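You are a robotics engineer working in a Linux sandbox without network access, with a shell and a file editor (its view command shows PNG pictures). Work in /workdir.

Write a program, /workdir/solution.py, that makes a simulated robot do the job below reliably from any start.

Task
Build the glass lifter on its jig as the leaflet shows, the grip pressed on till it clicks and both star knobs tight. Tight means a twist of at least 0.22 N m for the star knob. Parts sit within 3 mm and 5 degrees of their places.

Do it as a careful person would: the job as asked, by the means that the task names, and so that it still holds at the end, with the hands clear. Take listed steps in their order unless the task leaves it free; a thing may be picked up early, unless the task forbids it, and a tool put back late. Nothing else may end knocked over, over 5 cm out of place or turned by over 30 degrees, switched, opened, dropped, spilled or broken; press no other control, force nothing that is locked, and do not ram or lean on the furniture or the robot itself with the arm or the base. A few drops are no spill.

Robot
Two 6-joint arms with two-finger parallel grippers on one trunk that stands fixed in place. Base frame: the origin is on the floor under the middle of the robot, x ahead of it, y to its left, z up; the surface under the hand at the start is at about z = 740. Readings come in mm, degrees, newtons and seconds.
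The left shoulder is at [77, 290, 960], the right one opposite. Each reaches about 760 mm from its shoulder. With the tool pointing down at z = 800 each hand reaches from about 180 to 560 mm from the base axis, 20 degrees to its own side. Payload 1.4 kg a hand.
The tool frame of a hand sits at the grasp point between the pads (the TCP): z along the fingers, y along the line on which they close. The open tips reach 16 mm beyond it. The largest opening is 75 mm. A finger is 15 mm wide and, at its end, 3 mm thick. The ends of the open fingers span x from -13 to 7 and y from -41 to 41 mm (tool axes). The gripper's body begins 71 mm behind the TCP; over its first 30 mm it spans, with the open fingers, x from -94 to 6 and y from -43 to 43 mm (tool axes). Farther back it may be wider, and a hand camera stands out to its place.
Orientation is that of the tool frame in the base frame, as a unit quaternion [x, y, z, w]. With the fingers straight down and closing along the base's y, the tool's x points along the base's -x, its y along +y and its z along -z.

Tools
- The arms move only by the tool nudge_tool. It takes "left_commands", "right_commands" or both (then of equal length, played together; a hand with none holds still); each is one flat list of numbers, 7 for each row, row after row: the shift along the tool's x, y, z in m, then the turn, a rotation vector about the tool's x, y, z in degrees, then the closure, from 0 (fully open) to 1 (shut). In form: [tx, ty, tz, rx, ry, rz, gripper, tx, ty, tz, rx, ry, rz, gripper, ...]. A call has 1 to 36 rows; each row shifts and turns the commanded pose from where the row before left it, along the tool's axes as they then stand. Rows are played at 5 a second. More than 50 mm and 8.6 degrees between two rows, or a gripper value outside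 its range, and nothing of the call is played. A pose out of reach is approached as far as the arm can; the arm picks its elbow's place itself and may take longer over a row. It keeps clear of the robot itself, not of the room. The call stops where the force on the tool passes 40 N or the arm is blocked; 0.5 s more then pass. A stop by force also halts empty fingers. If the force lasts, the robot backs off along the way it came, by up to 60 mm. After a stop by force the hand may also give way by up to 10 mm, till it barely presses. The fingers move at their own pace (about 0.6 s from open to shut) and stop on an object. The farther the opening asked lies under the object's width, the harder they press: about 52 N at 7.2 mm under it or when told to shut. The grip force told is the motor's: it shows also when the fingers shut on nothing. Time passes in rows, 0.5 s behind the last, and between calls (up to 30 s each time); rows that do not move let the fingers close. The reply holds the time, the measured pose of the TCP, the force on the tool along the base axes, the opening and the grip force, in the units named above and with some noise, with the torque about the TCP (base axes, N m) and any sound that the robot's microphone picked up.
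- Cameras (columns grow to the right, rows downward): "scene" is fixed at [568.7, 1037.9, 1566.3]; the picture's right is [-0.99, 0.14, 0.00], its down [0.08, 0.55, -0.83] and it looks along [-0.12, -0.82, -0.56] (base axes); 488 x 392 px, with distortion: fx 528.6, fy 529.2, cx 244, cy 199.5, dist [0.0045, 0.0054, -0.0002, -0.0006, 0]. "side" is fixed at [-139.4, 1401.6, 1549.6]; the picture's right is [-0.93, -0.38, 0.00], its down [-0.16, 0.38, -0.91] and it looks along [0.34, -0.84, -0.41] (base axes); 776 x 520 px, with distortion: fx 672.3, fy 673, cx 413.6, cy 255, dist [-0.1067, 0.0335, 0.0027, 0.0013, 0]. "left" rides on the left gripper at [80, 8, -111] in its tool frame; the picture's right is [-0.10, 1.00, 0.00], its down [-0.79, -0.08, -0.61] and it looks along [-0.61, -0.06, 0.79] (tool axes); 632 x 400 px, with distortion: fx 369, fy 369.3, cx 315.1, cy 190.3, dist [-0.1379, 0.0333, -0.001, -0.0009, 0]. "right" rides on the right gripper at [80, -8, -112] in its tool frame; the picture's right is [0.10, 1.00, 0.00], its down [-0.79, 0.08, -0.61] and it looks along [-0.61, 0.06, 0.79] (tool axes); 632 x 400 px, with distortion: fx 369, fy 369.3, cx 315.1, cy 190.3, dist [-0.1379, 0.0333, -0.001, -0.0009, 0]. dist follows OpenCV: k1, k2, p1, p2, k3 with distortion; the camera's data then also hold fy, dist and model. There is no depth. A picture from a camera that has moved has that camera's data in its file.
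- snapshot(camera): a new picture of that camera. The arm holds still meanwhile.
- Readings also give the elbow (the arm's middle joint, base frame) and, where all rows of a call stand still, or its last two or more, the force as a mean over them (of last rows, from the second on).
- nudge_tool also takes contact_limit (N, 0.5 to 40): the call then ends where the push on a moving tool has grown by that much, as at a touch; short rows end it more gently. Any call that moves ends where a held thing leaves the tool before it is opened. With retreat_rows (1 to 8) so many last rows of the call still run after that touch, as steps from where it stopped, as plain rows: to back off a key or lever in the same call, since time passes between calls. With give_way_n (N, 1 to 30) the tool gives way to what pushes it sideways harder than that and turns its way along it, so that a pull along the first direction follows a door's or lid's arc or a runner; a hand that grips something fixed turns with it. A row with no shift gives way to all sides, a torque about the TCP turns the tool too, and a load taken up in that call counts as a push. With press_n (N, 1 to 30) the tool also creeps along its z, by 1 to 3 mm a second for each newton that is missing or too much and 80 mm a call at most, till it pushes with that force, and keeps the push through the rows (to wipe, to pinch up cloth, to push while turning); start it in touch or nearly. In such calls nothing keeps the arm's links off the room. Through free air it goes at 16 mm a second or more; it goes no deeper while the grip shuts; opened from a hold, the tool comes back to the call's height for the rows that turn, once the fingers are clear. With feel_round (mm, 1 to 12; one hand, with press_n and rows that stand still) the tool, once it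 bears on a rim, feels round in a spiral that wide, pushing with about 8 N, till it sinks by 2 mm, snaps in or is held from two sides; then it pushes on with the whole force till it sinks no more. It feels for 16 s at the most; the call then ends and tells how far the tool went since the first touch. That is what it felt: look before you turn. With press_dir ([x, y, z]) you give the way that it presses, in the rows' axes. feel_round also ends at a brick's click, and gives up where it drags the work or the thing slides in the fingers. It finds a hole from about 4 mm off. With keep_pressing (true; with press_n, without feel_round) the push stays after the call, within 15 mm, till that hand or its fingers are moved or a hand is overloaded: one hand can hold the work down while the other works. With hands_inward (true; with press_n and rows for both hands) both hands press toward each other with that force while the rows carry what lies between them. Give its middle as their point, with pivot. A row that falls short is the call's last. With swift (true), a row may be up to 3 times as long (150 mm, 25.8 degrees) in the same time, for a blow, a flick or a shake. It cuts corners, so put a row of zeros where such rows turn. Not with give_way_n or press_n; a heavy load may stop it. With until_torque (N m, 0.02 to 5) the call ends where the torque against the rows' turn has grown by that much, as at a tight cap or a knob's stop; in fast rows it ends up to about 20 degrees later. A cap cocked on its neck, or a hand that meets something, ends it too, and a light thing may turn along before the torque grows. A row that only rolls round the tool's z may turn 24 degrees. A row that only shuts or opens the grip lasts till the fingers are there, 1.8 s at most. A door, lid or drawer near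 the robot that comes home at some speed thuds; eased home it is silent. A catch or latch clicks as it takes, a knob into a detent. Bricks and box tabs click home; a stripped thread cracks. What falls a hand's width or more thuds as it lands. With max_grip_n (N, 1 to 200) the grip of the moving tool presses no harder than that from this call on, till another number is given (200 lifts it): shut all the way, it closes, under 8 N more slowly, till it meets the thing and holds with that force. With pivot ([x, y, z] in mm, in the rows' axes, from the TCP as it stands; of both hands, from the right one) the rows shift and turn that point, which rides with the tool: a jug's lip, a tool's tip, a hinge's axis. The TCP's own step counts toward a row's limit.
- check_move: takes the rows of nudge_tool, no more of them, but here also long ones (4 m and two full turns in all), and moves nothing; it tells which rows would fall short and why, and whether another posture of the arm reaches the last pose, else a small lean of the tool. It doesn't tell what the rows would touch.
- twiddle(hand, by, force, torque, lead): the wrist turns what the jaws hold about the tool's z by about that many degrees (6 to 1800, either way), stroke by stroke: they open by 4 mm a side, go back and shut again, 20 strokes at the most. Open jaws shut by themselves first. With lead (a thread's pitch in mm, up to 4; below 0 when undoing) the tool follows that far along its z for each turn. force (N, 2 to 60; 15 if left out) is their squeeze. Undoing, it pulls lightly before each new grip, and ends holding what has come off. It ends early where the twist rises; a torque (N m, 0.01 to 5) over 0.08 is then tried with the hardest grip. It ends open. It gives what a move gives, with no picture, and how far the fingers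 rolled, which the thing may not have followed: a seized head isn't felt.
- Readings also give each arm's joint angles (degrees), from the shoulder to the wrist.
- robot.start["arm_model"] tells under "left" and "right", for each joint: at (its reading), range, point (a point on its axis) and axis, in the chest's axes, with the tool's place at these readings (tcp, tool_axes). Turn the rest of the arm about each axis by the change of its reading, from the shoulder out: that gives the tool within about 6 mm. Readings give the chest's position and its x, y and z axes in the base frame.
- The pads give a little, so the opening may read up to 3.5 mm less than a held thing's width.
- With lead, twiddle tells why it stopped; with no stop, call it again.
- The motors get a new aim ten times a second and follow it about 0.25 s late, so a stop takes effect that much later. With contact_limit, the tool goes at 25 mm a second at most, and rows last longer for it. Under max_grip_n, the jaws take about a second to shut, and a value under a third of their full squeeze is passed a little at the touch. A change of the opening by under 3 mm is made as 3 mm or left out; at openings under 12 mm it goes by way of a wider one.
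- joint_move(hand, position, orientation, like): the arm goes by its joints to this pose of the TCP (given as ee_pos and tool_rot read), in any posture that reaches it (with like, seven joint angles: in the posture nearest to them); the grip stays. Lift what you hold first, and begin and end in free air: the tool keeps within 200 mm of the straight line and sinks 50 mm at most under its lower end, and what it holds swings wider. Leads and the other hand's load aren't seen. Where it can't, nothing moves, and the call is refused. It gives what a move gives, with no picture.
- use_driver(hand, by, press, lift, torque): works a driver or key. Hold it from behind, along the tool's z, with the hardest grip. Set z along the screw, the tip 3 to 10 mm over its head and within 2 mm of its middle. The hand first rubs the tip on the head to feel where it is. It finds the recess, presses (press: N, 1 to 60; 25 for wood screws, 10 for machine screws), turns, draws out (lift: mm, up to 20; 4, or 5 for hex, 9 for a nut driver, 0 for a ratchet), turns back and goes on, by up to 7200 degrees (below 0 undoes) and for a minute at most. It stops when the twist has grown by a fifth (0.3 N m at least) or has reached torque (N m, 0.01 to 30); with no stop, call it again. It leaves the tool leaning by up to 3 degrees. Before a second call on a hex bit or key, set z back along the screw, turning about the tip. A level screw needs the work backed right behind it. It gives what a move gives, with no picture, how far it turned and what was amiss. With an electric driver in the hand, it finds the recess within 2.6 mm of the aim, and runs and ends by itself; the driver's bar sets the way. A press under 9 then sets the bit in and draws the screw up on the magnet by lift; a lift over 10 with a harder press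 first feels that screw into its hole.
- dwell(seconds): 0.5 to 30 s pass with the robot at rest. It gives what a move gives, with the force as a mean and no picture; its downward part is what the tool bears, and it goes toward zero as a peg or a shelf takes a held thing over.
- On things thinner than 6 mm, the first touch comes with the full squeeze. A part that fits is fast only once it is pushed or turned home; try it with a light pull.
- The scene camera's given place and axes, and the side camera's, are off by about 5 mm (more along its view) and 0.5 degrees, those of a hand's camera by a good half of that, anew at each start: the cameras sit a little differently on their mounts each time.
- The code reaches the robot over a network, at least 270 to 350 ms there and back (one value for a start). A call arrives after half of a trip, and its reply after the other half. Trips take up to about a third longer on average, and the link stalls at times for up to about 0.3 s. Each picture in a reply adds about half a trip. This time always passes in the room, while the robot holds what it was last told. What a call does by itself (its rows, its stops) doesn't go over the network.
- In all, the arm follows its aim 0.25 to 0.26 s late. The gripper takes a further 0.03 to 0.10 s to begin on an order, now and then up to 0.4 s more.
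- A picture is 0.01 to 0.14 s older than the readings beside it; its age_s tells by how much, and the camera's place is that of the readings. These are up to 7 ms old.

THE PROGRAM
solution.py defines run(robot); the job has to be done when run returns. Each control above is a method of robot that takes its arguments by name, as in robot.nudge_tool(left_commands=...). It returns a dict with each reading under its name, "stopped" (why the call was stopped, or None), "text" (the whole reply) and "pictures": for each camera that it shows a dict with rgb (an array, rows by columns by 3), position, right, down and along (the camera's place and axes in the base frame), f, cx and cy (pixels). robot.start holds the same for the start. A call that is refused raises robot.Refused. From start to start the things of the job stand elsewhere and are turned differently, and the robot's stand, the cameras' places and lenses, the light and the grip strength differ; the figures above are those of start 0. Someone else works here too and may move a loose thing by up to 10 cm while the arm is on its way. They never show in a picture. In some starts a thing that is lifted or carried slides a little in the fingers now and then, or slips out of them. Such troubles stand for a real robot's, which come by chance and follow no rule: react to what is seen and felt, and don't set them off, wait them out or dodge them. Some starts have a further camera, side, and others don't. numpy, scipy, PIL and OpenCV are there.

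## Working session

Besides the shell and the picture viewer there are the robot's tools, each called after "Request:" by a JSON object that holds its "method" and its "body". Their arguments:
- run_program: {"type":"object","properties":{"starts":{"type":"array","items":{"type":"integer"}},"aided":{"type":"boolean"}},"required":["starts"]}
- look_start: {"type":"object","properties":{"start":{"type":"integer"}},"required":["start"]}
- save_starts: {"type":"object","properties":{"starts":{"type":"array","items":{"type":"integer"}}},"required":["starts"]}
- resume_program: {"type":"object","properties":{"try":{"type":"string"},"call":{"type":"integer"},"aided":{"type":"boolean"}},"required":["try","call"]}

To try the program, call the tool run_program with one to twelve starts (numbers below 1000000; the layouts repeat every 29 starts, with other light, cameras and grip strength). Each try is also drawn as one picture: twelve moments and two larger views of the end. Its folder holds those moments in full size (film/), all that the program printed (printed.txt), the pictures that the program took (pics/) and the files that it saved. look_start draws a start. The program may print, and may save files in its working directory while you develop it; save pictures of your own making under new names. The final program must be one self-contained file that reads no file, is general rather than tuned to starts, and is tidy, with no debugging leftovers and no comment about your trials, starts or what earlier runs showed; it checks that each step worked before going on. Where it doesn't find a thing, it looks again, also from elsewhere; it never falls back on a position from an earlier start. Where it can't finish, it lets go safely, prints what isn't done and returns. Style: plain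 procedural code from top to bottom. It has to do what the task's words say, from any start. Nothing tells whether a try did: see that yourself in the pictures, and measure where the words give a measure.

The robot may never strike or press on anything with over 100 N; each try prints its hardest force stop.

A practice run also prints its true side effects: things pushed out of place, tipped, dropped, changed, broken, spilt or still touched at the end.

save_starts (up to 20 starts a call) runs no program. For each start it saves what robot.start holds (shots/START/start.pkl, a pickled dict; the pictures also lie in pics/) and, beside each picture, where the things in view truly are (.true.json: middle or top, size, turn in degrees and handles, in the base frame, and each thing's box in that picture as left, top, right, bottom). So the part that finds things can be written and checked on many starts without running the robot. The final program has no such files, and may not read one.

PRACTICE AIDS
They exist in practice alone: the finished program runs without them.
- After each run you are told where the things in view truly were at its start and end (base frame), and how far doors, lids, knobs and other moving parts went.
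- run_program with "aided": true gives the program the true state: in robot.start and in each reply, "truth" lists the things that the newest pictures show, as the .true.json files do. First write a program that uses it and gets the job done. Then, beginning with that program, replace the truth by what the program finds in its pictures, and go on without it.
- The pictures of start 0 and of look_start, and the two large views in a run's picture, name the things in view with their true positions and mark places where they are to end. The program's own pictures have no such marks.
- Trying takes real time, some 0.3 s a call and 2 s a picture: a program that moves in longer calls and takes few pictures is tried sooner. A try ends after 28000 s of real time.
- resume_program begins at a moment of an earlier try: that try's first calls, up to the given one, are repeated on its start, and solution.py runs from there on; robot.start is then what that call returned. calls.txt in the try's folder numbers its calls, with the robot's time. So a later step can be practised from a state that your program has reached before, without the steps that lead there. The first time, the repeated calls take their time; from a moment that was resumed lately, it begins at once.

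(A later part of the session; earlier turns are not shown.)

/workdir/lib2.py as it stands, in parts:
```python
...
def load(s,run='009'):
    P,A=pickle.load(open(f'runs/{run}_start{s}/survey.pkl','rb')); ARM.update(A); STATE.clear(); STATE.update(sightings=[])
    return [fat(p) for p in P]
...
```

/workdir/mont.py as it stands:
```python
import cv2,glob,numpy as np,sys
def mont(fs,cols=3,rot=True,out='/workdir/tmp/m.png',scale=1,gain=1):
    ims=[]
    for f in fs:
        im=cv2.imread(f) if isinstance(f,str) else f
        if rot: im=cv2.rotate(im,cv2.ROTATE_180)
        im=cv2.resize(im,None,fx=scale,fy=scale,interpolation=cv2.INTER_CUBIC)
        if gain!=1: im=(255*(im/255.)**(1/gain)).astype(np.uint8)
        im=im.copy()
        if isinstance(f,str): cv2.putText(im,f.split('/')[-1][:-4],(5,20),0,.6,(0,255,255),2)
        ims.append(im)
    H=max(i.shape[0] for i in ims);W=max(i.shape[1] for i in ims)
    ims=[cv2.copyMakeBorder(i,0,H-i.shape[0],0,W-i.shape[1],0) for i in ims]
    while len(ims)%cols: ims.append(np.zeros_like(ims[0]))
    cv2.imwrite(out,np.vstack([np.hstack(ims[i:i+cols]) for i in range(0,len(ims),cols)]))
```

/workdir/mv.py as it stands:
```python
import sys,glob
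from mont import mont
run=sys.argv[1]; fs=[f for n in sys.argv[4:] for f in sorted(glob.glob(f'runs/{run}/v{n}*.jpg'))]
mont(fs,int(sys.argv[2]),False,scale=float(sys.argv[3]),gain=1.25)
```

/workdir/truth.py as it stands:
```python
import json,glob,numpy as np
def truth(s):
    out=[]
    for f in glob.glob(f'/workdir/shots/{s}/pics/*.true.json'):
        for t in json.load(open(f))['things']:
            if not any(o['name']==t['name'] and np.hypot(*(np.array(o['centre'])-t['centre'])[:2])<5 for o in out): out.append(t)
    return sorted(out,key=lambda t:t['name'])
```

View /workdir/runs/021_start12/film.png

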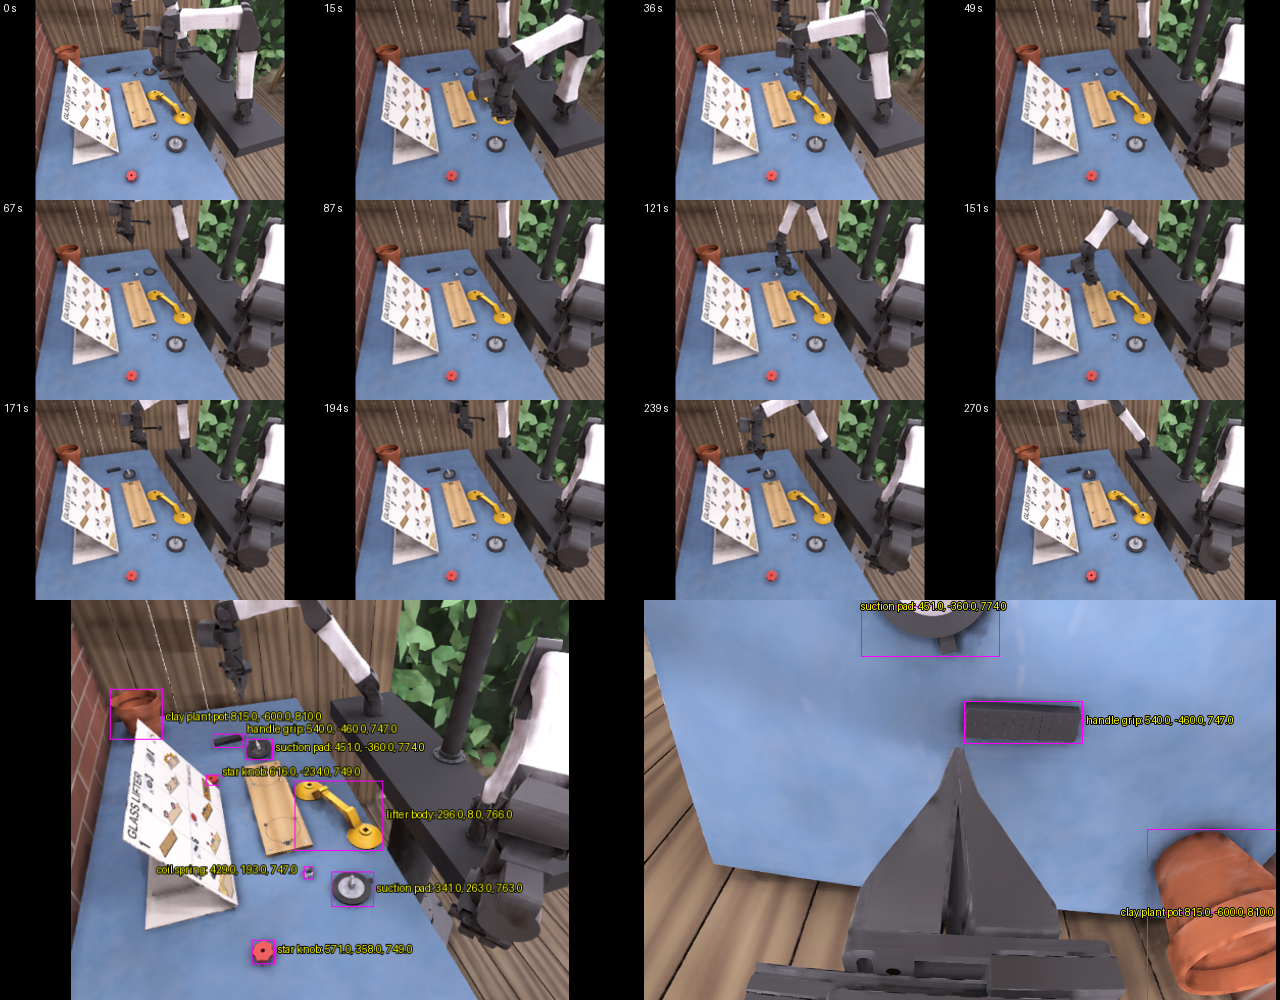

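```bash
cd /workdir && grep -v "pulse" runs/021_start12/log.txt | cut -c1-200 | sed -n '/plan pad/,/lost pad/p' && python mv.py 021_start12 3 0.5 034 038 040_held 043_held 059 061 063 065 071 && echo ok
```

```text
 30   87.1 plan pad -1 0.28 right 0.0 False
 30   87.1 right route 1 9.0
 31  113.0 right follow miss [ 0.14  0.1  -0.01 -0.04 -0.27 -0.04] [ 1.   1.   1.  -1.   0.7  1. ] 12
 32  113.0 right look pad [-1.32  1.62  1.24  0.15  0.2   2.01] 0.96 157
 33  116.6 right follow miss [-0.04  0.21 -0.3   0.4  -0.18 -0.03] [ 0.3  1.   1.  -1.   0.6  1. ] 10
 34  116.6 right look pad [-2.59  2.    1.49  0.26  0.42  1.22] 0.9 151
 35  121.3 right follow miss [ 0.14  0.15 -0.12  0.11 -0.13 -0.23] [ 0.   1.   1.  -1.   0.2 -1. ] 16
 36  123.8 right closed 11.4 error [ 0.39 -0.13  0.3   0.09  0.21  0.23] after [ 0.39 -0.13  0.3   0.09  0.21  0.23]
 37  126.9 right follow miss [ 0.11  0.42 -0.04 -0.31 -0.   -0.05] [ 0. -1. -1.  1.  0. -0.] 11
 38  126.9 right held pad 11.4 [-1.24  0.2  -0.1   0.02 -0.15 -0.91] 0.93 116
 38  126.9 right best turn 0.23
 38  126.9 right route 1 3.77
 39  134.6 right follow miss [-1.22  0.8   1.11  5.12 -3.59 -0.32] [ 1.  1. -1.  1.  0.  1.] 31
 40  134.6 right held pad 6.1 [-10.86 -13.46  -6.56   3.38  -4.44   4.44] 0.26 27
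 40  134.6 right jig [ 4.73 -3.16  1.36  0.05 -0.24 -0.32] 0.88 89
 40  134.6 right bring 0 [ 27.76  34.76 -15.37   5.64  -5.29   1.25]
 41  139.4 right follow miss [-1.65  0.75  1.63  4.92 -3.92 -0.44] [ 1.   0.6 -1.  -1.   1.  -1. ] 16
 42  143.1 right follow miss [-1.08  0.17  0.07  6.98 -3.45 -0.28] [ 1.   1.  -0.8 -1.   1.   1. ] 14
 43  143.1 right held pad 6.1 [ -1.86 -15.64  -4.71   0.2   -1.7    1.29] 0.18 23
 43  143.1 right jig [ 3.48 -3.05  1.21  0.3  -0.26 -0.29] 0.88 69
 43  143.1 right bring 1 [25.42 27.09 -7.45  5.58 -5.35  1.18]
 45  145.4    reply nudge_tool ['stopped in row 3 (right hand): the held thing left the tool; the commanded pose is now the measured one']
 45  146.7 right stopped: stopped in row 3 (right hand): the held thing left the tool; the commanded pose is now the measured one
 55  159.9 ## lost pad 0.0
ok
```

View /workdir/tmp/m.png

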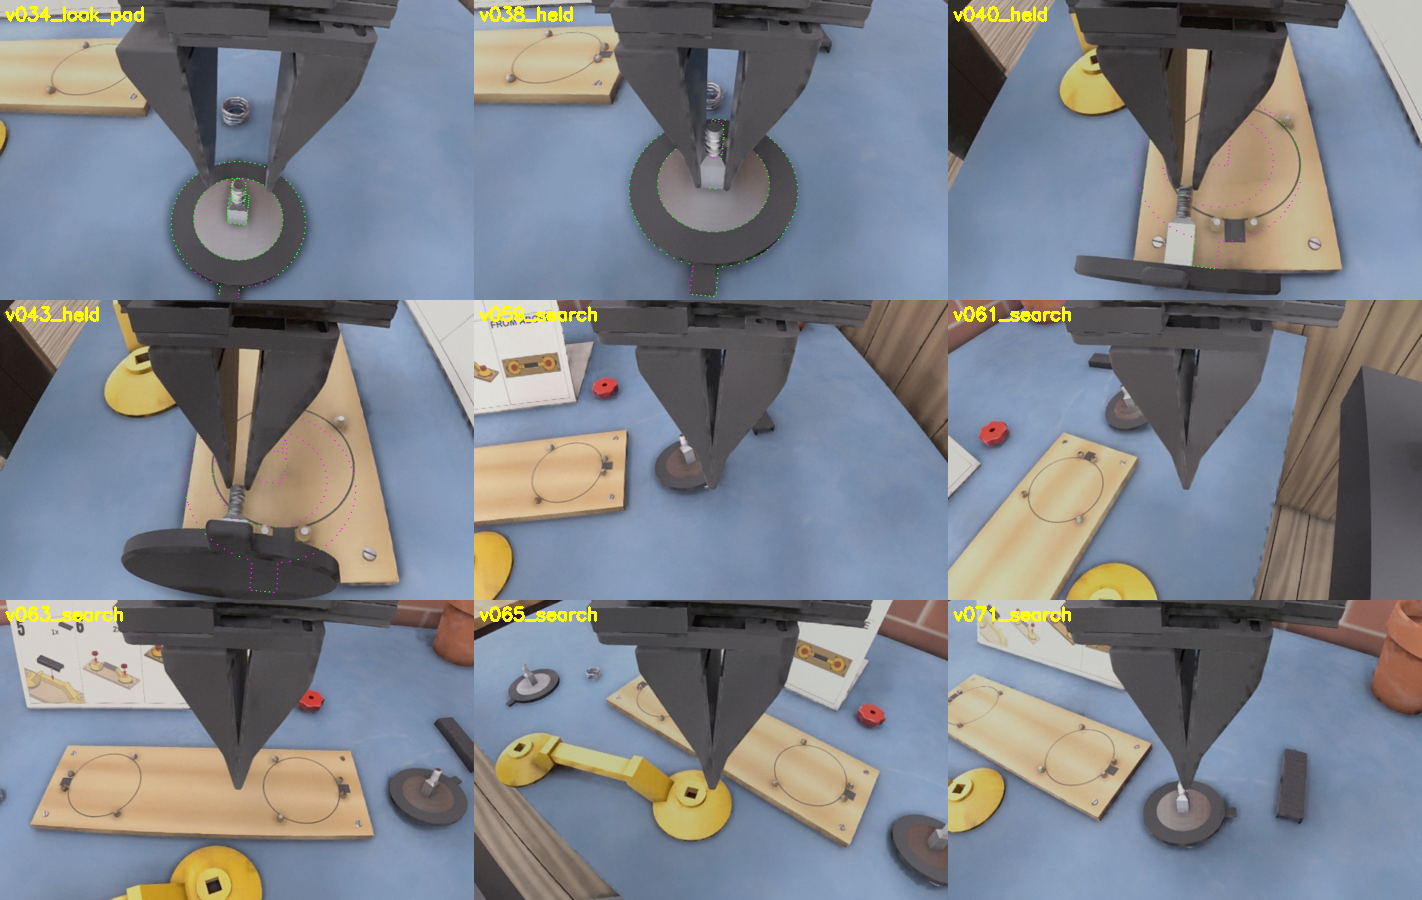

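```bash
cd /workdir && ls -l --time-style=full-iso runs/021_start1 runs/021_start12 runs/009_start0 runs/009_start18 runs/009_start9 | grep "calls.txt\|film.png\|solution.py\|log.txt\|runs/" | awk '{print $7,$9,$1}'; grep -v "follow miss\|pulse\|route\|checkpoint\| jig \| work " runs/021_start1/log.txt | cut -c1-170 | sed -n '7,400p' | awk 'NR<=135'
```

```text
  runs/009_start0:
00:00:00.000000000 calls.txt -rw-r--r--
00:00:00.000000000 film.png -rw-r--r--
12:53:13.272466739 log.txt -rw-r--r--
12:49:57.028581196 solution.py -rw-r--r--
  runs/009_start18:
00:00:00.000000000 calls.txt -rw-r--r--
00:00:00.000000000 film.png -rw-r--r--
12:52:59.321799862 log.txt -rw-r--r--
12:50:04.592620400 solution.py -rw-r--r--
  runs/009_start9:
00:00:00.000000000 calls.txt -rw-r--r--
00:00:00.000000000 film.png -rw-r--r--
12:53:38.739603367 log.txt -rw-r--r--
12:50:31.893455720 solution.py -rw-r--r--
  runs/021_start1:
00:00:00.000000000 calls.txt -rw-r--r--
00:00:00.000000000 film.png -rw-r--r--
15:46:46.963752822 log.txt -rw-r--r--
15:18:52.544179013 solution.py -rw-r--r--
  runs/021_start12:
00:00:00.000000000 calls.txt -rw-r--r--
00:00:00.000000000 film.png -rw-r--r--
15:23:43.551198971 log.txt -rw-r--r--
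15:18:52.315229550 solution.py -rw-r--r--
 30   87.8 stock knob [(array([530., 158.]), np.float64(7.5)), (array([ 376., -428.]), np.float64(1.4))]
 30   87.8 plan pad -1 0.37 right 0.0 False
 32  118.5 right look pad [ 0.87  0.42  1.05  0.08 -0.11 -3.4 ] 0.89 165
 34  122.1 right look pad [ 2.88  1.39  2.08  0.24 -0.43 -3.61] 0.89 162
 39  133.9 right closed 11.6 error [ 0.15 -0.12 -0.31 -0.    0.04 -0.19] after [ 0.1  -0.27 -0.35  0.02  0.03 -0.19]
 41  137.0 right held pad 11.6 [-0.09  0.15  0.62 -0.05  0.11 -0.21] 0.9 118
 41  137.0 right best turn 0.1
 43  144.9 right held pad 11.6 [-0.21 -0.03  0.37 -0.03 -0.02  0.17] 0.91 119
 43  144.9 right bring 0 [ -1.7    1.79 -20.75  -0.42   0.22   0.67]
 46  150.5 right held pad 11.6 [ 0.06  0.06 -0.16  0.11  0.18  0.  ] 0.95 123
 46  150.5 right bring 1 [-1.78  0.88 -3.71  0.19  0.08  0.16]
 49  154.0 right held pad 11.6 [-0.04 -0.02  0.02 -0.02  0.15 -0.07] 0.96 124
 49  154.0 right bring 2 [ 0.1  -0.28 -1.41 -0.13 -0.58  0.12]
 50  157.7 right insert [-0.28  0.77 -1.35  0.17 -0.05  0.05] [-0.4, 0.5, 0.8]
 51  159.5 right pressed 0 [-0.3   0.77 -1.03  0.15 -0.01  0.05] [-0.2, 0.2, 1.3]
 54  165.2 ## pad placed [ 1.3  0.3  1.2 -0.1 -0.1  0. ] 0.84 154
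 54  165.2 plan pad 1 0.23 left 0.0 False
 57  175.4 recheck failed pad 0.06 9
 57  175.4 left look pad [-20.43 -94.85   0.23   0.1   -0.26   5.51] 0.94 102
 57  175.4 plan pad 1 0.23 left 0.0 False
 59  179.4 left look pad [-2.17  0.22  0.6  -0.35  0.21 -2.31] 0.96 166
 61  183.0 left look pad [-2.11  0.4   0.77 -0.24  0.28 -2.1 ] 0.95 164
 64  191.6 left closed 11.6 error [ 0.24  0.02  0.01  0.16  0.02 -0.49] after [ 0.24  0.02  0.01  0.16  0.02 -0.49]
 66  194.5 left held pad 11.6 [-0.81 -0.16 -0.33 -0.14 -0.01 -0.03] 0.98 124
 66  194.5 left best turn 0.2
 68  199.8 left held pad 11.6 [-0.05 -0.03  0.22 -0.16 -0.08 -0.06] 0.94 118
 68  199.8 left bring 0 [  0.1   -0.62 -16.89   0.06   0.15   0.03]
 71  205.2 left held pad 11.6 [ 0.04 -0.01 -0.17  0.02  0.16 -0.15] 0.94 118
 71  205.2 left bring 1 [-0.29 -2.7  -1.39 -0.07 -0.19 -0.46]
 82  220.5 left held pad 11.6 [ 0.04 -0.04 -0.07  0.06  0.07 -0.2 ] 0.94 118
 82  220.5 left bring 2 [ 0.35  1.11  0.41  1.21 -0.59 -0.13]
 93  235.9 left held pad 11.6 [ 0.    0.02  0.02  0.06 -0.08 -0.01] 0.92 116
 93  235.9 left bring 3 [-0.72 -0.74  0.31  0.84 -0.35  0.21]
104  251.2 left held pad 11.6 [ 0.03  0.03 -0.01  0.13 -0.05 -0.01] 0.9 112
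104  251.2 left bring 4 [ 0.47  0.36  1.31  1.32 -0.57  0.04]
105  254.7 left insert [-0.06 -0.09 -1.62  0.21  0.21 -0.17] [-1.4, 0.1, 1.5]
106  256.6 left pressed 0 [-0.51 -0.19 -1.19  0.16  0.33 -0.17] [0.6, -0.4, 1.7]
109  262.1 ## pad placed [-0.2  0.9  0.6 -0.5  0.2 -0. ] 0.92 163
109  262.1 plan spring 1 0.47 left 10.0 False
111  267.5 left look spring [ 0.41  3.15 -0.31 -0.   -0.07  0.  ] 0.74 61
113  271.2 left look spring [ 3.52  4.29 -0.34  0.43 -0.59 -0.  ] 0.77 73
120  285.7 left closed 24.6 error [-0.17 -0.3  -0.49  0.12 -0.14 -0.38] after [-0.28 -0.48 -0.54  0.13 -0.16 -0.35]
122  289.0 left held spring 24.6 [ 0.34 -0.2   0.05 -0.28 -0.94 -0.05] 1.0 61
122  289.0 left best turn 0.18
124  296.6 left held spring 24.6 [ 0.11 -0.08 -0.01  0.28 -0.3   0.06] 0.92 57
124  296.6 left bring 0 [  0.83   2.01 -32.93   1.16   1.21   0.04]
127  303.1 left held spring 24.6 [-0.12  0.05 -0.09  0.42 -0.05  0.08] 0.95 59
127  303.1 left bring 1 [-0.16 -2.42 -0.32  0.27 -0.26 -0.48]
138  318.6 left held spring 24.6 [-0.04 -0.01 -0.05 -0.1  -0.12 -0.02] 0.87 54
138  318.6 left bring 2 [-1.1   0.58 -0.85  1.06 -0.05 -0.42]
149  334.2 left held spring 24.3 [-0.08  0.2  -0.02  0.02  0.08  0.  ] 0.86 52
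149  334.2 left bring 3 [-0.32 -0.4   0.19  0.99 -0.4  -0.19]
150  338.9 left insert [-1.47 -0.19  1.53  0.09  0.17 -0.04] [-0.5, -0.4, 1.2]
150  338.9 left pressed 0 [-1.47 -0.19  1.53  0.09  0.17 -0.04] [-0.5, -0.4, 1.2]
153  344.5 ## spring placed [-0.1 -0.7 -0.   0.  -0.   0. ] 0.65 46
153  344.5 plan spring -1 0.2 right 0.0 False
156  354.9 right look spring [ 4.27 -0.43 -1.29 -0.2  -0.66  0.  ] 0.7 65
158  358.4 right look spring [ 4.96 -1.51  0.21 -0.19 -0.86  0.  ] 0.8 74
160  365.2 right closed 24.0 error [ 0.89 -0.15  0.22  0.06  0.09  0.16] after [ 0.89 -0.15  0.22  0.06  0.09  0.16]
162  368.3 right held spring 24.0 [-0.75  0.61 -0.65  0.27 -0.93  0.  ] 0.82 48
162  368.3 right best turn 0.1
164  375.1 right held spring 24.0 [ 0.04 -0.02 -0.01  0.11 -0.31  0.  ] 0.94 55
164  375.1 right bring 0 [  1.     3.13 -29.06   0.32   0.86  -0.46]
167  381.3 right held spring 24.0 [ 0.26  0.01  0.06  0.14 -0.8  -0.  ] 0.84 50
167  381.3 right bring 1 [-1.61  0.02 -3.03  0.02  1.05  0.12]
170  384.9 right held spring 24.0 [ 0.04  0.04 -0.04  0.01 -0.56 -0.  ] 0.92 54
170  384.9 right bring 2 [-0.32  0.43  0.1   0.17  1.1   0.16]
171  389.4 right insert [ 0.3  -0.19  1.4   0.28 -0.12 -0.2 ] [0.7, -0.2, -0.3]
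171  389.4 right pressed 0 [ 0.3  -0.19  1.4   0.28 -0.12 -0.2 ] [0.7, -0.2, -0.3]
174  395.1 ## spring placed [-1.6 -0.   0.1 -0.1 -0.1 -0. ] 0.8 64
174  395.1 plan body 0 1.15 right 0.0 False
176  400.6 right look body [ 2.28  0.96  1.88  0.34 -0.28  0.08] 0.93 178
178  404.2 right look body [ 3.13  0.35  3.09  0.28 -0.5   0.03] 0.96 185
180  410.8 right closed 21.6 error [ 0.06 -0.23 -0.64  0.14 -0.15  0.17] after [-0.28 -0.2  -0.56  0.17 -0.22  0.15]
182  413.7 right held body 21.6 [-0.    0.13 -0.02  0.38  0.05 -0.11] 0.99 70
182  413.7 right best turn 0.43
184  419.0 right held body 21.6 [-0.17  0.08  0.31 -0.16 -0.15 -0.01] 0.99 70
184  419.0 right bring 0 [  1.43  -1.37 -34.07  -0.12   0.01   0.56]
187  425.3 right held body 21.6 [ 0.02 -0.01 -0.02  0.02  0.01  0.02] 1.0 71
187  425.3 right bring 1 [-0.21  0.18 -2.48  0.11  0.01  0.11]
198  441.0 right held body 21.6 [ 0.02 -0.03 -0.02  0.02  0.01  0.09] 0.99 70
198  441.0 right bring 2 [-0.03 -0.01 -2.78  0.11  0.09  0.41]
209  456.6 right held body 21.6 [ 0.    0.    0.   -0.01  0.    0.03] 0.98 69
209  456.6 right bring 3 [-0.23 -0.01 -3.16  0.07  0.08  0.48]
220  472.3 right held body 21.6 [-0.03  0.02  0.05 -0.07 -0.04  0.04] 0.98 69
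220  472.3 right bring 4 [-0.06 -0.04 -1.68  0.1  -0.09  0.42]
221  477.1 right insert [-1.4  -1.01 -2.73 -0.18  0.23  0.04] [0.3, 1.4, 0.3]
222  478.9 right pressed 0 [-0.08 -1.72  0.5  -0.49 -0.    0.04] [1.2, 0.3, -0.4]
225  484.5 ## body placed [-2.   0.2 -1.8 -0.  -0.6 -0.1] 0.84 153
225  484.5 plan grip 0 0.79 right 0.0 False
227  492.5 right look grip [ 2.89  0.18  1.76 -0.15 -0.02  0.12] 0.98 89
229  495.9 right look grip [ 2.96 -0.27  1.96 -0.06  0.09  0.05] 0.97 88
232  503.8 right closed 28.6 error [-0.42  0.08  0.74 -0.23  0.07  0.04] after [-0.39  0.01  0.79 -0.22  0.07  0.04]
234  506.7 right held grip 28.6 [-4.15  0.07  1.23 -0.85  0.93  0.01] 0.96 54
234  506.7 right best turn 0.4
237  519.6 right held grip 28.6 [-0.98 -0.04  0.48 -0.62  0.49 -0.01] 0.97 56
237  519.6 right bring 0 [ -1.19   4.26 -17.63   0.87  -0.66   0.72]
240  525.3 right held grip 28.6 [ 0.49 -0.11 -0.04 -0.38 -0.28  0.07] 0.88 51
240  525.3 right bring 1 [ 1.73  0.73  0.85 -0.12 -0.65  0.19]
250  539.3 right held grip 28.6 [-1.   -0.27 -1.45 -0.26 -2.66  0.46] 0.9 44
250  539.3 right bring 2 [-1.35 -1.37 -4.24 -2.86 -0.26  0.07]
261  554.7 right held grip 28.6 [ 1.    0.45  1.37  1.47  2.8  -0.46] 1.0 57
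261  554.7 right bring 3 [-0.02  1.99  4.41  0.65  0.77 -0.2 ]
269  565.8 right held grip 28.6 [ 0.17 -0.01 -0.23  0.12  0.04 -0.04] 0.91 52
269  565.8 right bring 4 [ 0.7   0.11  1.4   0.02  0.92 -0.01]
270  568.8 right insert [ 1.32  1.2   1.05  0.33 -0.13 -0.28] [-0.6, -0.1, -0.5]
271  571.2 right insert [ 0.8  -2.61  1.08 -0.51 -0.17 -0.36] [0.4, 0.1, -0.5]
272  575.7 right insert [ 0.3  -1.72  1.75 -0.51 -0.16 -0.02] [-0.9, -0.5, -0.8]
273  577.7 right insert [ 0.04  0.3  -0.71 -0.11  0.03  0.13] [-0.4, 0.3, 1.7]
274  579.6 right pressed 0 [-0.3  -0.   -0.67 -0.18  0.1   0.13] [0.2, 0.3, 2.2]
277  585.2 ## grip placed [ 1.9  0.1  0.8 -0.2  0.3 -0.2] 0.98 89
283  598.8 right press 6 [ 1.25  1.21 -0.05  0.24 -0.34 -0.01] [0.4, 0.5, 3.7] 
284  600.5 right press 14 [ 1.66  1.65  0.96  0.32 -0.4  -0.  ] [1.7, 0.8, 13.5] 
285  600.5    reply nudge_tool ['heard: snap']
285  602.2 right press 22 [ 1.8   1.76  3.2   0.34 -0.43 -0.  ] [-0.3, -0.2, 19.9] snap
287  607.7 plan knob -1 0.2 right 0.0 False
289  613.3 right look knob [ 0.84  0.82 -0.48  0.11  0.2  -0.19] 0.77 110
291  616.8 right look knob [ 2.35  0.19 -0.16  0.43  0.3   0.22] 0.82 111
293  622.7 right closed 40.2 error [ 0.3   0.03 -0.54  0.11  0.11 -0.1 ] after [ 0.28 -0.23 -0.3   0.1   0.06 -0.05]
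295  625.5 right held knob 40.2 [-0.33  0.22  0.07  0.34 -1.04  0.08] 0.95 98
295  625.5 right best turn 0.1
297  631.8 right held knob 40.2 [-0.05 -0.03  0.06  0.27 -0.28  0.15] 0.91 94
297  631.8 right bring 0 [  1.04   4.39 -16.28  -0.45  -0.57   0.33]
300  637.4 right held knob 40.2 [ 0.11 -0.01 -0.16  0.15  0.17  0.01] 0.95 97
300  637.4 right bring 1 [ 1.11  1.96 -1.76  0.29  0.04  0.06]
302  639.4 right held knob 40.2 [ 0.01  0.02 -0.02 -0.03  0.    0.1 ] 0.93 95
302  639.4 right bring 2 [ 0.   -0.45 -1.62 -0.19  0.23  0.45]
303  643.0 right insert [ 0.38  0.18  0.66 -0.18  0.18 -0.2 ] [-2.0, -0.3, 0.7]
304  644.9 right pressed 0 [-0.22  0.16  0.94 -0.19  0.32 -0.28] [-0.1, 1.1, 1.2]
307  650.6 ## knob placed [-0.1  0.1 -0.6  0.3  0.4 -9. ] 0.86 122
307  650.6 strokes right 0 474.0 180.0
309  657.9 right knob 0 [-123.26   -0.24   41.36] 0.0 0.82
312  672.6 right stroke 40.8 0.06 [0.7, 0.2, 0.0] [ 0.09 -2.61  2.04 -0.04  0.19 -0.58]
315  681.3 right knob 1 [-123.27   -0.13   41.05] 0.77 0.84
318  693.8 right stroke 40.8 0.05 [-0.5, -0.3, 0.7] [-0.13  0.62  0.26  0.19  0.43 -0.66]
```

```bash
cd /workdir && awk '$1>=69 && $1<=93' runs/021_start1/log.txt | grep "pulse\|miss" | cut -c1-170; echo; awk '$1>=186 && $1<=205' runs/021_start1/log.txt | grep "pulse\|miss" | cut -c1-170; echo;  awk '$1>=318' runs/021_start1/log.txt | grep " knob \| stroke \|tighten\|strokes\|bring\|pressed" | cut -c1-150
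```

```text
 69  202.5 left follow miss [-0.01  0.13  0.2  -0.12 -0.    0.14] [-1.  1. -1.  1.  1.  1.] 6
 70  205.2 left follow miss [ 0.11 -0.08  0.17 -0.04 -0.13  0.07] [-0.   1.   1.  -1.  -0.1 -1. ] 9
 72  207.3 left pulse [ 0.    0.    0.   -0.21 -0.71  0.  ] -> [-0.01  0.03 -0.06 -0.   -0.6   0.  ]
 73  208.7 left pulse [ 0.    0.    0.   -0.24 -0.17 -0.17] -> [-0.09  0.   -0.03 -0.09 -0.17 -0.12]
 74  210.2 left pulse [ 0.    0.    0.   -0.15  0.    0.  ] -> [ 0.04  0.01 -0.03 -0.24 -0.01 -0.  ]
 75  211.7 left pulse [0.   0.15 0.   0.   0.   0.  ] -> [0.04 0.01 0.01 0.01 0.   0.01]
 76  213.2 left pulse [0.   0.14 0.   0.   0.   0.  ] -> [ 0.11  0.29  0.04 -0.05 -0.01 -0.11]
 77  214.6 left pulse [0.   0.   0.   0.   0.   0.35] -> [ 0.07 -0.01 -0.   -0.02 -0.02  0.12]
 78  216.1 left pulse [ 0.    0.    0.    0.   -0.16  0.  ] -> [ 0.05  0.    0.01 -0.   -0.1  -0.03]
 79  217.6 left pulse [ 0.    0.    0.    0.   -0.16  0.  ] -> [-0.06 -0.01 -0.01 -0.   -0.    0.01]
 80  219.0 left pulse [ 0.    0.    0.    0.   -0.16  0.  ] -> [-0.09  0.02 -0.04 -0.02 -0.29 -0.  ]
 81  220.5 left pulse [ 0.    0.    0.    0.    0.   -0.43] -> [-0.05 -0.    0.   -0.01  0.01 -0.38]
 83  222.7 left pulse [ 0.    0.    0.    0.    0.52 -0.26] -> [ 0.06  0.01 -0.   -0.01  0.5  -0.19]
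 84  224.1 left pulse [ 0.    0.    0.    0.    0.   -0.16] -> [ 0.04  0.    0.01  0.01 -0.09 -0.12]
 85  225.6 left pulse [ 0.    0.    0.    0.    0.   -0.04] -> [ 0.05 -0.01  0.01 -0.01 -0.02 -0.19]
 86  227.1 left pulse [0.   0.   0.   0.   0.   0.28] -> [ 0.04 -0.01 -0.01 -0.   -0.01  0.3 ]
 87  228.6 left pulse [ 0.    0.    0.    0.    0.   -0.16] -> [ 0.02 -0.02  0.    0.02  0.02 -0.24]
 88  230.0 left pulse [0.   0.   0.   0.   0.   0.26] -> [ 0.02 -0.   -0.01 -0.02  0.01  0.23]
 89  231.5 left pulse [0.   0.   0.   0.   0.   0.12] -> [-0.01  0.   -0.   -0.   -0.    0.  ]
 90  233.0 left pulse [0.   0.   0.   0.   0.   0.11] -> [ 0.01  0.   -0.01 -0.01  0.01  0.18]
 91  234.5 left pulse [ 0.    0.    0.    0.    0.   -0.25] -> [ 0.   -0.    0.01  0.01 -0.   -0.18]
 92  235.9 left pulse [ 0.    0.    0.    0.    0.   -0.05] -> [ 0.01 -0.   -0.   -0.    0.01 -0.21]

186  425.3 right follow miss [-0.02  0.01 -0.33  0.32 -0.14 -0.07] [ 0.1  1.   1.  -1.   0.1 -0.3] 12
188  427.5 right pulse [ 0.    0.    0.    0.    0.   -0.15] -> [ 0.07 -0.02  0.02 -0.08 -0.04 -0.47]
189  429.0 right pulse [0.   0.   0.   0.   0.   0.24] -> [ 0.01  0.   -0.03  0.07  0.    0.  ]
190  430.5 right pulse [0.   0.   0.   0.   0.   0.24] -> [-0.01  0.   -0.   -0.   -0.    0.39]
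191  432.0 right pulse [ 0.    0.    0.    0.    0.   -0.28] -> [ 0.02 -0.   -0.   -0.    0.01 -0.2 ]
192  433.5 right pulse [ 0.    0.    0.    0.    0.   -0.09] -> [ 0.   -0.01  0.06 -0.12 -0.   -0.19]
193  435.0 right pulse [0.   0.   0.   0.   0.   0.18] -> [ 0.01  0.02 -0.04  0.04  0.    0.1 ]
194  436.5 right pulse [0.   0.   0.   0.   0.   0.07] -> [-0.01 -0.01 -0.01  0.    0.    0.08]
195  438.0 right pulse [0. 0. 0. 0. 0. 0.] -> [0. 0. 0. 0. 0. 0.]
196  439.5 right pulse [0. 0. 0. 0. 0. 0.] -> [ 0.01  0.   -0.   -0.01  0.   -0.  ]
197  441.0 right pulse [0. 0. 0. 0. 0. 0.] -> [0. 0. 0. 0. 0. 0.]
199  443.2 right pulse [0.  0.  0.  0.  0.  0.1] -> [ 0.01 -0.01 -0.01  0.   -0.    0.11]
200  444.6 right pulse [ 0.    0.    0.    0.    0.   -0.15] -> [-0.03 -0.    0.   -0.01  0.   -0.14]
201  446.2 right pulse [0. 0. 0. 0. 0. 0.] -> [-0.08 -0.01  0.01 -0.01  0.03  0.01]
202  447.7 right pulse [0. 0. 0. 0. 0. 0.] -> [ 0.   -0.01 -0.    0.01 -0.   -0.  ]
203  449.2 right pulse [0. 0. 0. 0. 0. 0.] -> [ 0.01  0.   -0.   -0.01  0.   -0.  ]
204  450.6 right pulse [0. 0. 0. 0. 0. 0.] -> [-0.05 -0.01 -0.01  0.01 -0.03  0.01]
205  452.2 right pulse [0. 0. 0. 0. 0. 0.] -> [0. 0. 0. 0. 0. 0.]

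318  693.8 right stroke 40.8 0.05 [-0.5, -0.3, 0.7] [-0.13  0.62  0.26  0.19  0.43 -0.66]
321  702.6 right knob 2 [-123.32   -0.4    40.89] 0.39 0.85
324  715.1 right stroke 40.8 0.03 [-0.7, 0.9, 0.0] [ 1.12 -1.12  1.09  0.05  0.18 -0.67]
327  723.8 right knob 3 [-123.09   -0.25   39.91] 0.22 0.85
332  739.6 right stroke 40.8 0.01 [-1.1, -1.1, -0.8] [ 0.34  0.05  1.06  0.02  0.22 -0.51]
335  748.4 right knob 4 [-123.06   -0.71   39.98] -0.99 0.86
338  761.5 right stroke 40.8 0.03 [-0.1, -0.9, 1.0] [ 0.05 -1.18 -0.27 -0.16  0.13 -0.71]
341  770.3 right knob 5 [-122.76   -0.48   38.75] 0.07 0.85
344  783.0 right stroke 40.8 0.01 [0.2, -0.4, 0.3] [ 0.29 -1.38  0.25 -0.15  0.22 -0.68]
347  791.7 right knob 6 [-122.6    -0.58   38.01] -0.11 0.86
350  804.5 right stroke 40.8 0.04 [-1.1, 0.8, -0.3] [ 0.02 -0.71  0.61 -0.06  0.29 -0.53]
353  813.2 right knob 7 [-122.61   -0.7    37.51] 0.85 0.86
356  826.0 right stroke 40.8 0.04 [-1.1, -1.0, 0.6] [-0.25 -0.21  0.2   0.21  0.45 -0.71]
359  834.8 right knob 8 [-122.52   -0.65   36.67] 0.04 0.93
362  847.3 right stroke 40.8 0.02 [-0.9, -1.4, 0.5] [ 0.81 -1.16 -0.11  0.02  0.29 -0.93]
365  856.1 right knob 9 [-122.59   -0.89   36.3 ] 1.41 0.85
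368  869.1 right stroke 40.8 0.03 [0.3, -0.3, 2.0] [ 0.56 -0.49 -0.38  0.02  0.28 -0.71]
371  877.9 right knob 10 [-122.52   -0.87   35.45] 0.46 0.93
374  890.6 right stroke 40.8 0.06 [0.0, -0.7, -0.5] [ 0.18 -0.05 -0.75  0.33  0.44 -0.62]
377  899.3 right knob 11 [-122.8    -1.21   35.34] 0.02 0.87
380  911.8 right stroke 40.8 0.04 [-1.0, -0.3, 0.6] [ 0.1  -0.49  0.82  0.37  0.31 -1.01]
383  920.6 right knob 12 [-122.43   -1.03   34.12] 1.37 0.92
387  934.8 right stroke 40.5 0.25 [0.7, -1.4, 0.8] [ 0.2   0.77  0.8   0.81  0.8  -2.12]
390  943.6 right knob 13 [-123.     -1.34   34.19] -6.96 0.9
393  956.1 right stroke 40.2 0.18 [-0.6, 0.9, -1.1] [ 2.2  -4.19  0.19 -0.09  0.39 -2.16]
396  964.9 right knob 14 [-123.07   -1.32   34.01] 24.01 0.92
398  969.7 right tighten 0.5 0.05 0.22 39.7
399  971.4 right tighten 0.65 0.38 0.39 39.7
400  973.0 right tighten 0.8 0.5 0.46 39.7
401  974.7 right tighten 0.95 0.62 0.6 39.7
402  976.5 right tighten 1.1 0.92 0.63 39.7
406  985.2 plan knob 1 0.5 left 0.0 False
409  998.3 left look knob [1.91 2.43 2.05 0.15 0.09 0.45] 0.82 118
411 1001.8 left look knob [ 1.29 -1.37  1.1   0.3   0.42  0.07] 0.84 118
415 1011.0 left held knob 40.5 [-2.37 -0.05  1.06 -0.03 -0.47 -0.41] 0.92 95
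417 1019.1 left held knob 40.5 [-0.25  0.03  0.34  0.6   0.09  0.41] 0.99 104
417 1019.1 left bring 0 [  1.31  -0.55 -19.34  -1.08   0.28  -0.87]
420 1024.9 left held knob 40.5 [ 0.06 -0.01 -0.06 -0.02 -0.03 -0.08] 0.94 100
420 1024.9 left bring 1 [ 1.94 -2.01  1.79 -0.15 -0.68  0.17]
429 1037.5 left held knob 40.5 [ 0.06 -0.01 -0.1  -0.09  0.04 -0.12] 0.97 102
429 1037.5 left bring 2 [-0.69 -0.27 -0.13  0.19  0.09  0.04]
431 1042.8 left pressed 0 [-0.    0.44 -0.21 -0.05  0.   -0.06] [-0.1, -0.7, 1.1]
434 1048.3 ## knob placed [ -2.3  -0.9   1.9   0.1  -0.1 -25.2] 0.8 111
434 1048.3 strokes left 0 420.0 180.0
436 1054.3 left knob 0 [119.44   2.07  41.29] 0.0 0.84
439 1069.0 left stroke 40.8 0.01 [-1.0, 0.6, -0.6] [-1.23 -2.67  2.05 -0.01  0.22 -0.83]
442 1078.0 left knob 1 [116.88   1.11  40.55] 1.28 0.9
445 1090.5 left stroke 40.8 0.05 [-0.7, 0.8, -0.3] [-0.84 -2.5  -0.09 -0.2   0.33 -0.91]
448 1099.3 left knob 2 [117.22   0.77  39.96] 0.86 0.86
450 1110.5 left stroke 40.5 0.02 [-1.1, -0.9, 1.9] [-0.5  -3.34  0.33 -0.31  0.16 -1.17]
453 1119.1 left knob 3 [117.53   0.78  39.36] 2.02 0.89
456 1131.8 left stroke 40.5 0.03 [-2.0, 0.7, 0.9] [-0.98 -3.69  0.3  -0.44  0.14 -0.91]
459 1140.7 left knob 4 [116.91   0.62  38.89] 1.65 0.93
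461 1152.0 left stroke 40.2 0.02 [-1.8, 0.8, 0.0] [-1.42 -2.95  1.05 -0.05  0.22 -0.86]
464 1161.0 left knob 5 [116.85   0.73  38.46] 1.64 0.89
467 1173.3 left stroke 40.5 0.03 [-1.3, 0.4, 1.1] [-1.01 -2.42  1.03 -0.13  0.26 -0.78]
470 1182.0 left knob 6 [116.92   0.56  37.8 ] 1.15 0.92
473 1194.8 left stroke 40.2 0.05 [-1.1, 0.6, 1.1] [ 0.63 -0.68  0.96  0.34 -0.13 -0.63]
476 1203.6 left knob 7 [116.62   0.74  37.57] -0.06 0.87
479 1216.0 left stroke 40.2 0.02 [-0.6, 0.1, -0.6] [-0.36 -2.35  0.71 -0.18  0.   -0.84]
482 1224.7 left knob 8 [116.74   0.34  36.51] 0.75 0.95
485 1237.3 left stroke 40.5 0.02 [-0.9, -0.1, 0.3] [-1.11 -1.58 -0.36  0.16  0.17 -0.71]
488 1246.0 left knob 9 [116.73   0.41  36.01] 0.79 0.9
491 1258.7 left stroke 40.5 0.03 [-0.3, 0.9, 0.2] [-0.4  -2.85  0.73 -0.05  0.02 -0.79]
494 1267.7 left knob 10 [116.59   0.39  35.5 ] -0.2 0.92
496 1279.0 left stroke 40.5 0.05 [-1.7, 1.4, 0.0] [-1.04 -3.39  0.75  0.02 -0.02 -0.69]
499 1288.1 left knob 11 [116.73   0.43  34.92] 0.43 0.91
502 1300.6 left stroke 40.5 0.03 [-0.6, 0.2, 1.2] [-1.19 -2.28  0.13  0.    0.07 -0.84]
505 1309.6 left knob 12 [116.7    0.27  34.2 ] -0.47 0.95
511 1326.6 left stroke 40.8 0.17 [-0.7, 2.5, 0.2] [-3.35 -7.03  0.29 -0.18  0.48 -2.52]
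514 1335.5 left knob 13 [116.91   0.22  33.58] -9.58 0.89
517 1341.6 left tighten 0.5 0.2 0.27 40.2
518 1343.3 left tighten 0.65 0.38 0.37 40.2
519 1345.0 left tighten 0.8 0.59 0.51 40.2
520 1346.6 left tighten 0.95 0.9 0.53 40.2
521 1348.3 left tighten 1.1 1.42 0.59 40.2
522 1350.0 left tighten 1.25 2.28 0.6 40.2
523 1351.7 left tighten 1.25 3.12 0.48 40.0
524 1353.4 left tighten 1.25 1.68 0.69 40.0
```

```bash
cd /workdir && python -c "
from truth import truth
for t in truth(1): print(t)
" | cut -c1-250; ls shots/1/pics; python -c "
import json; d=json.load(open('/workdir/shots/1/pics/000_scene.true.json')); print([k for k in d]); print({k:v for k,v in d.items() if k!='things'})"; grep " jig \| work " runs/021_start1/log.txt | cut -c1-100 | awk 'NR>12 && NR<75'
```

```text
{'name': 'coil spring', 'centre': [212.0, 264.0, 747.0], 'size': [25.0, 25.0, 14.0], 'yaw': -41.0, 'tilt': 0, 'foot_top_z': [740.0, 754.0], 'box': [513, 397, 538, 421]}
{'name': 'coil spring', 'centre': [272.0, -393.0, 747.0], 'size': [25.0, 25.0, 14.0], 'yaw': 162.0, 'tilt': 0, 'foot_top_z': [740.0, 754.0], 'box': [462, 211, 475, 222]}
{'name': 'handle grip', 'centre': [516.0, -210.0, 747.0], 'size': [99.0, 29.0, 14.0], 'yaw': 118.0, 'tilt': 0, 'foot_top_z': [740.0, 754.0], 'box': [308, 231, 341, 259]}
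{'name': 'leaflet', 'centre': [690.0, 65.0, 873.0], 'size': [420.0, 193.0, 265.0], 'yaw': -94.0, 'tilt': 0, 'foot_top_z': [740.0, 1005.0], 'box': [-9, 93, 277, 405]}
{'name': 'lifter body', 'centre': [263.0, 14.0, 766.0], 'size': [332.0, 92.0, 52.0], 'yaw': -99.0, 'tilt': 0, 'foot_top_z': [740.0, 792.0], 'box': [421, 258, 516, 370]}
{'name': 'star knob', 'centre': [531.0, 153.0, 749.0], 'size': [42.0, 41.0, 18.0], 'yaw': -173.0, 'tilt': 0, 'foot_top_z': [740.0, 758.0], 'box': [233, 329, 269, 353]}
{'name': 'star knob', 'centre': [370.0, -429.0, 749.0], 'size': [42.0, 41.0, 18.0], 'yaw': 107.0, 'tilt': 0, 'foot_top_z': [740.0, 758.0], 'box': [411, 202, 429, 215]}
{'name': 'suction pad', 'centre': [370.0, 319.0, 763.0], 'size': [103.0, 90.0, 47.0], 'yaw': 58.0, 'tilt': 0, 'foot_top_z': [740.0, 787.0], 'box': [319, 392, 414, 468]}
{'name': 'suction pad', 'centre': [288.0, -269.0, 763.0], 'size': [103.0, 90.0, 47.0], 'yaw': 2.0, 'tilt': 0, 'foot_top_z': [740.0, 787.0], 'box': [429, 215, 488, 250]}
000_left.json
000_left.png
000_left.true.json
000_right.json
000_right.png
000_right.true.json
000_scene.json
000_scene.png
000_scene.true.json
000_side.json
000_side.png
000_side.true.json
['time_s', 'things']
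{'time_s': 0.0}
 49  154.0 right jig [ 0.87 -1.07  0.23 -0.19 -0.03  0.04] 0.98 106
 54  165.2 right jig [ 1.06 -0.18 -0.73  0.06 -0.16 -0.04] 0.83 139
 68  199.8 left jig [ 0.76 -1.82  0.55  0.12  0.    0.21] 0.99 107
 71  205.2 left jig [-1.59 -0.03  1.27  0.2   0.06 -0.01] 0.99 102
 82  220.5 left jig [-0.6  -0.48  0.89  0.31 -0.06  0.14] 0.97 102
 93  235.9 left jig [-1.17 -0.09  1.04  0.34  0.14  0.12] 1.0 106
104  251.2 left jig [-1.01 -0.11  0.54  0.35  0.06 -0.06] 0.96 101
109  262.1 left jig [-1.04  0.41  0.15  0.72  0.13 -0.07] 0.79 138
124  296.6 left jig [ 0.67 -1.35  1.28  0.6   0.    0.2 ] 0.92 276
124  296.6 left work [ 0.03 -0.13  0.04 -0.    0.   -0.01] 0.82 132
127  303.1 left jig [-1.13  0.28  2.45  0.53  0.16 -0.14] 0.95 209
127  303.1 left work [ 0.04 -0.1   0.05 -0.01 -0.02 -0.05] 0.96 115
138  318.6 left jig [-0.4   0.89  1.56  0.69 -0.   -0.16] 0.95 212
138  318.6 left work [ 0.03 -0.05  0.04 -0.   -0.02 -0.06] 0.95 114
149  334.2 left jig [-0.74  0.57  1.58  0.71 -0.03 -0.05] 0.95 211
149  334.2 left work [ 0.05 -0.01  0.05 -0.01 -0.03 -0.09] 0.96 113
153  344.5 left jig [-2.33  1.53  0.86  0.63  0.02 -0.17] 0.93 277
153  344.5 left work [ 0.06  0.29  0.05 -0.01 -0.02 -0.24] 0.85 147
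164  375.1 right jig [ 0.39 -0.53  0.7   0.36 -0.09  0.11] 0.88 260
164  375.1 right work [-0.08 -0.28  0.05 -0.01  0.04 -0.05] 0.72 132
167  381.3 right jig [ 0.52 -0.73  0.88  0.23 -0.07 -0.02] 0.93 219
167  381.3 right work [-0.06 -0.12  0.07 -0.01  0.04  0.02] 0.82 111
170  384.9 right jig [ 0.87 -0.45  0.74  0.28 -0.16 -0.02] 0.94 221
170  384.9 right work [-0.08 -0.05  0.07 -0.01  0.04  0.06] 0.82 108
174  395.1 right jig [ 0.81  0.55 -0.58  0.17 -0.13  0.06] 0.86 286
174  395.1 right work [-0.11 -0.22  0.06 -0.01  0.04 -0.08] 0.81 162
184  419.0 right jig [-0.    0.75  0.62  0.01 -0.21  0.03] 1.0 62
184  419.0 right work [0. 0. 0. 0. 0. 0.] 0.0 0
187  425.3 right jig [-0.    0.74  1.37  0.02 -0.25  0.07] 1.0 56
187  425.3 right work [0. 0. 0. 0. 0. 0.] 0.0 0
198  441.0 right jig [-0.    0.52  0.86  0.01 -0.29 -0.14] 1.0 56
198  441.0 right work [0. 0. 0. 0. 0. 0.] 0.0 0
209  456.6 right jig [ 0.    0.65  0.48  0.01 -0.24  0.02] 1.0 55
209  456.6 right work [0. 0. 0. 0. 0. 0.] 0.0 0
220  472.3 right jig [ 0.    0.57  0.78  0.01 -0.23 -0.06] 1.0 55
220  472.3 right work [0. 0. 0. 0. 0. 0.] 0.0 0
225  484.5 right jig [ 3.28  0.72 -0.37 -0.02  0.29 -0.06] 0.55 145
225  484.5 right work [ 0.65 -0.33  0.01 -0.   -0.   -0.05] 0.26 65
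237  519.6 right jig [ 2.91 -0.11  1.14 -0.17 -0.05 -0.08] 0.85 81
237  519.6 right work [ 0.02  0.04  0.    0.   -0.    0.02] 1.0 21
240  525.3 right jig [ 2.39 -0.99  1.27 -0.16  0.06 -0.13] 0.9 110
240  525.3 right work [ 0.02 -0.04  0.01 -0.   -0.01 -0.04] 0.45 33
250  539.3 right jig [ 2.71  0.66 -0.49  0.08  0.07 -0.2 ] 0.96 93
250  539.3 right work [ 0.01 -0.01  0.01  0.   -0.    0.03] 0.74 21
261  554.7 right jig [ 3.    0.77 -0.49  0.07  0.08 -0.03] 0.87 127
261  554.7 right work [ 0.01 -0.01  0.01  0.    0.    0.02] 0.79 67
269  565.8 right jig [ 2.85 -0.21  0.96 -0.06  0.07 -0.09] 0.91 109
269  565.8 right work [ 0.04  0.    0.02  0.   -0.02 -0.01] 0.45 34
277  585.2 right jig [ 3.28  0.01 -0.33 -0.08 -0.33 -0.15] 0.71 203
277  585.2 right work [ 0.02 -0.07  0.    0.01 -0.    0.05] 0.48 128
279  589.4 right jig [ 2.59  1.2   0.55  0.22  0.38 -0.28] 0.87 368
279  589.4 right work [ 0.09 -0.01  0.07 -0.   -0.08  0.1 ] 0.83 273
297  631.8 right jig [ 0.66 -0.18 -0.36 -0.75  0.97  0.03] 0.76 298
297  631.8 right work [ 0.4  -0.16 -0.05 -0.01 -0.04 -0.01] 0.69 216
300  637.4 right jig [ 1.92 -0.66 -0.44 -0.23  0.86 -0.03] 0.78 270
300  637.4 right work [ 0.5  -0.03 -0.05 -0.01 -0.04  0.01] 0.64 189
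302  639.4 right jig [ 1.38 -0.49 -0.43 -0.26  0.84 -0.01] 0.77 263
302  639.4 right work [ 0.57 -0.07 -0.05 -0.   -0.05  0.06] 0.64 190
307  650.6 right jig [ 0.95  1.26  0.78 -0.14 -0.13 -0.01] 0.63 299
307  650.6 right work [ 0.98  0.04 -0.09 -0.01 -0.01  0.28] 0.64 253
309  657.9 right jig [ 2.09 -0.46  0.46  0.17 -0.27 -0.21] 0.85 316
309  657.9 right work [ 0.08  0.2   0.01  0.02 -0.01 -0.01] 0.74 228
```

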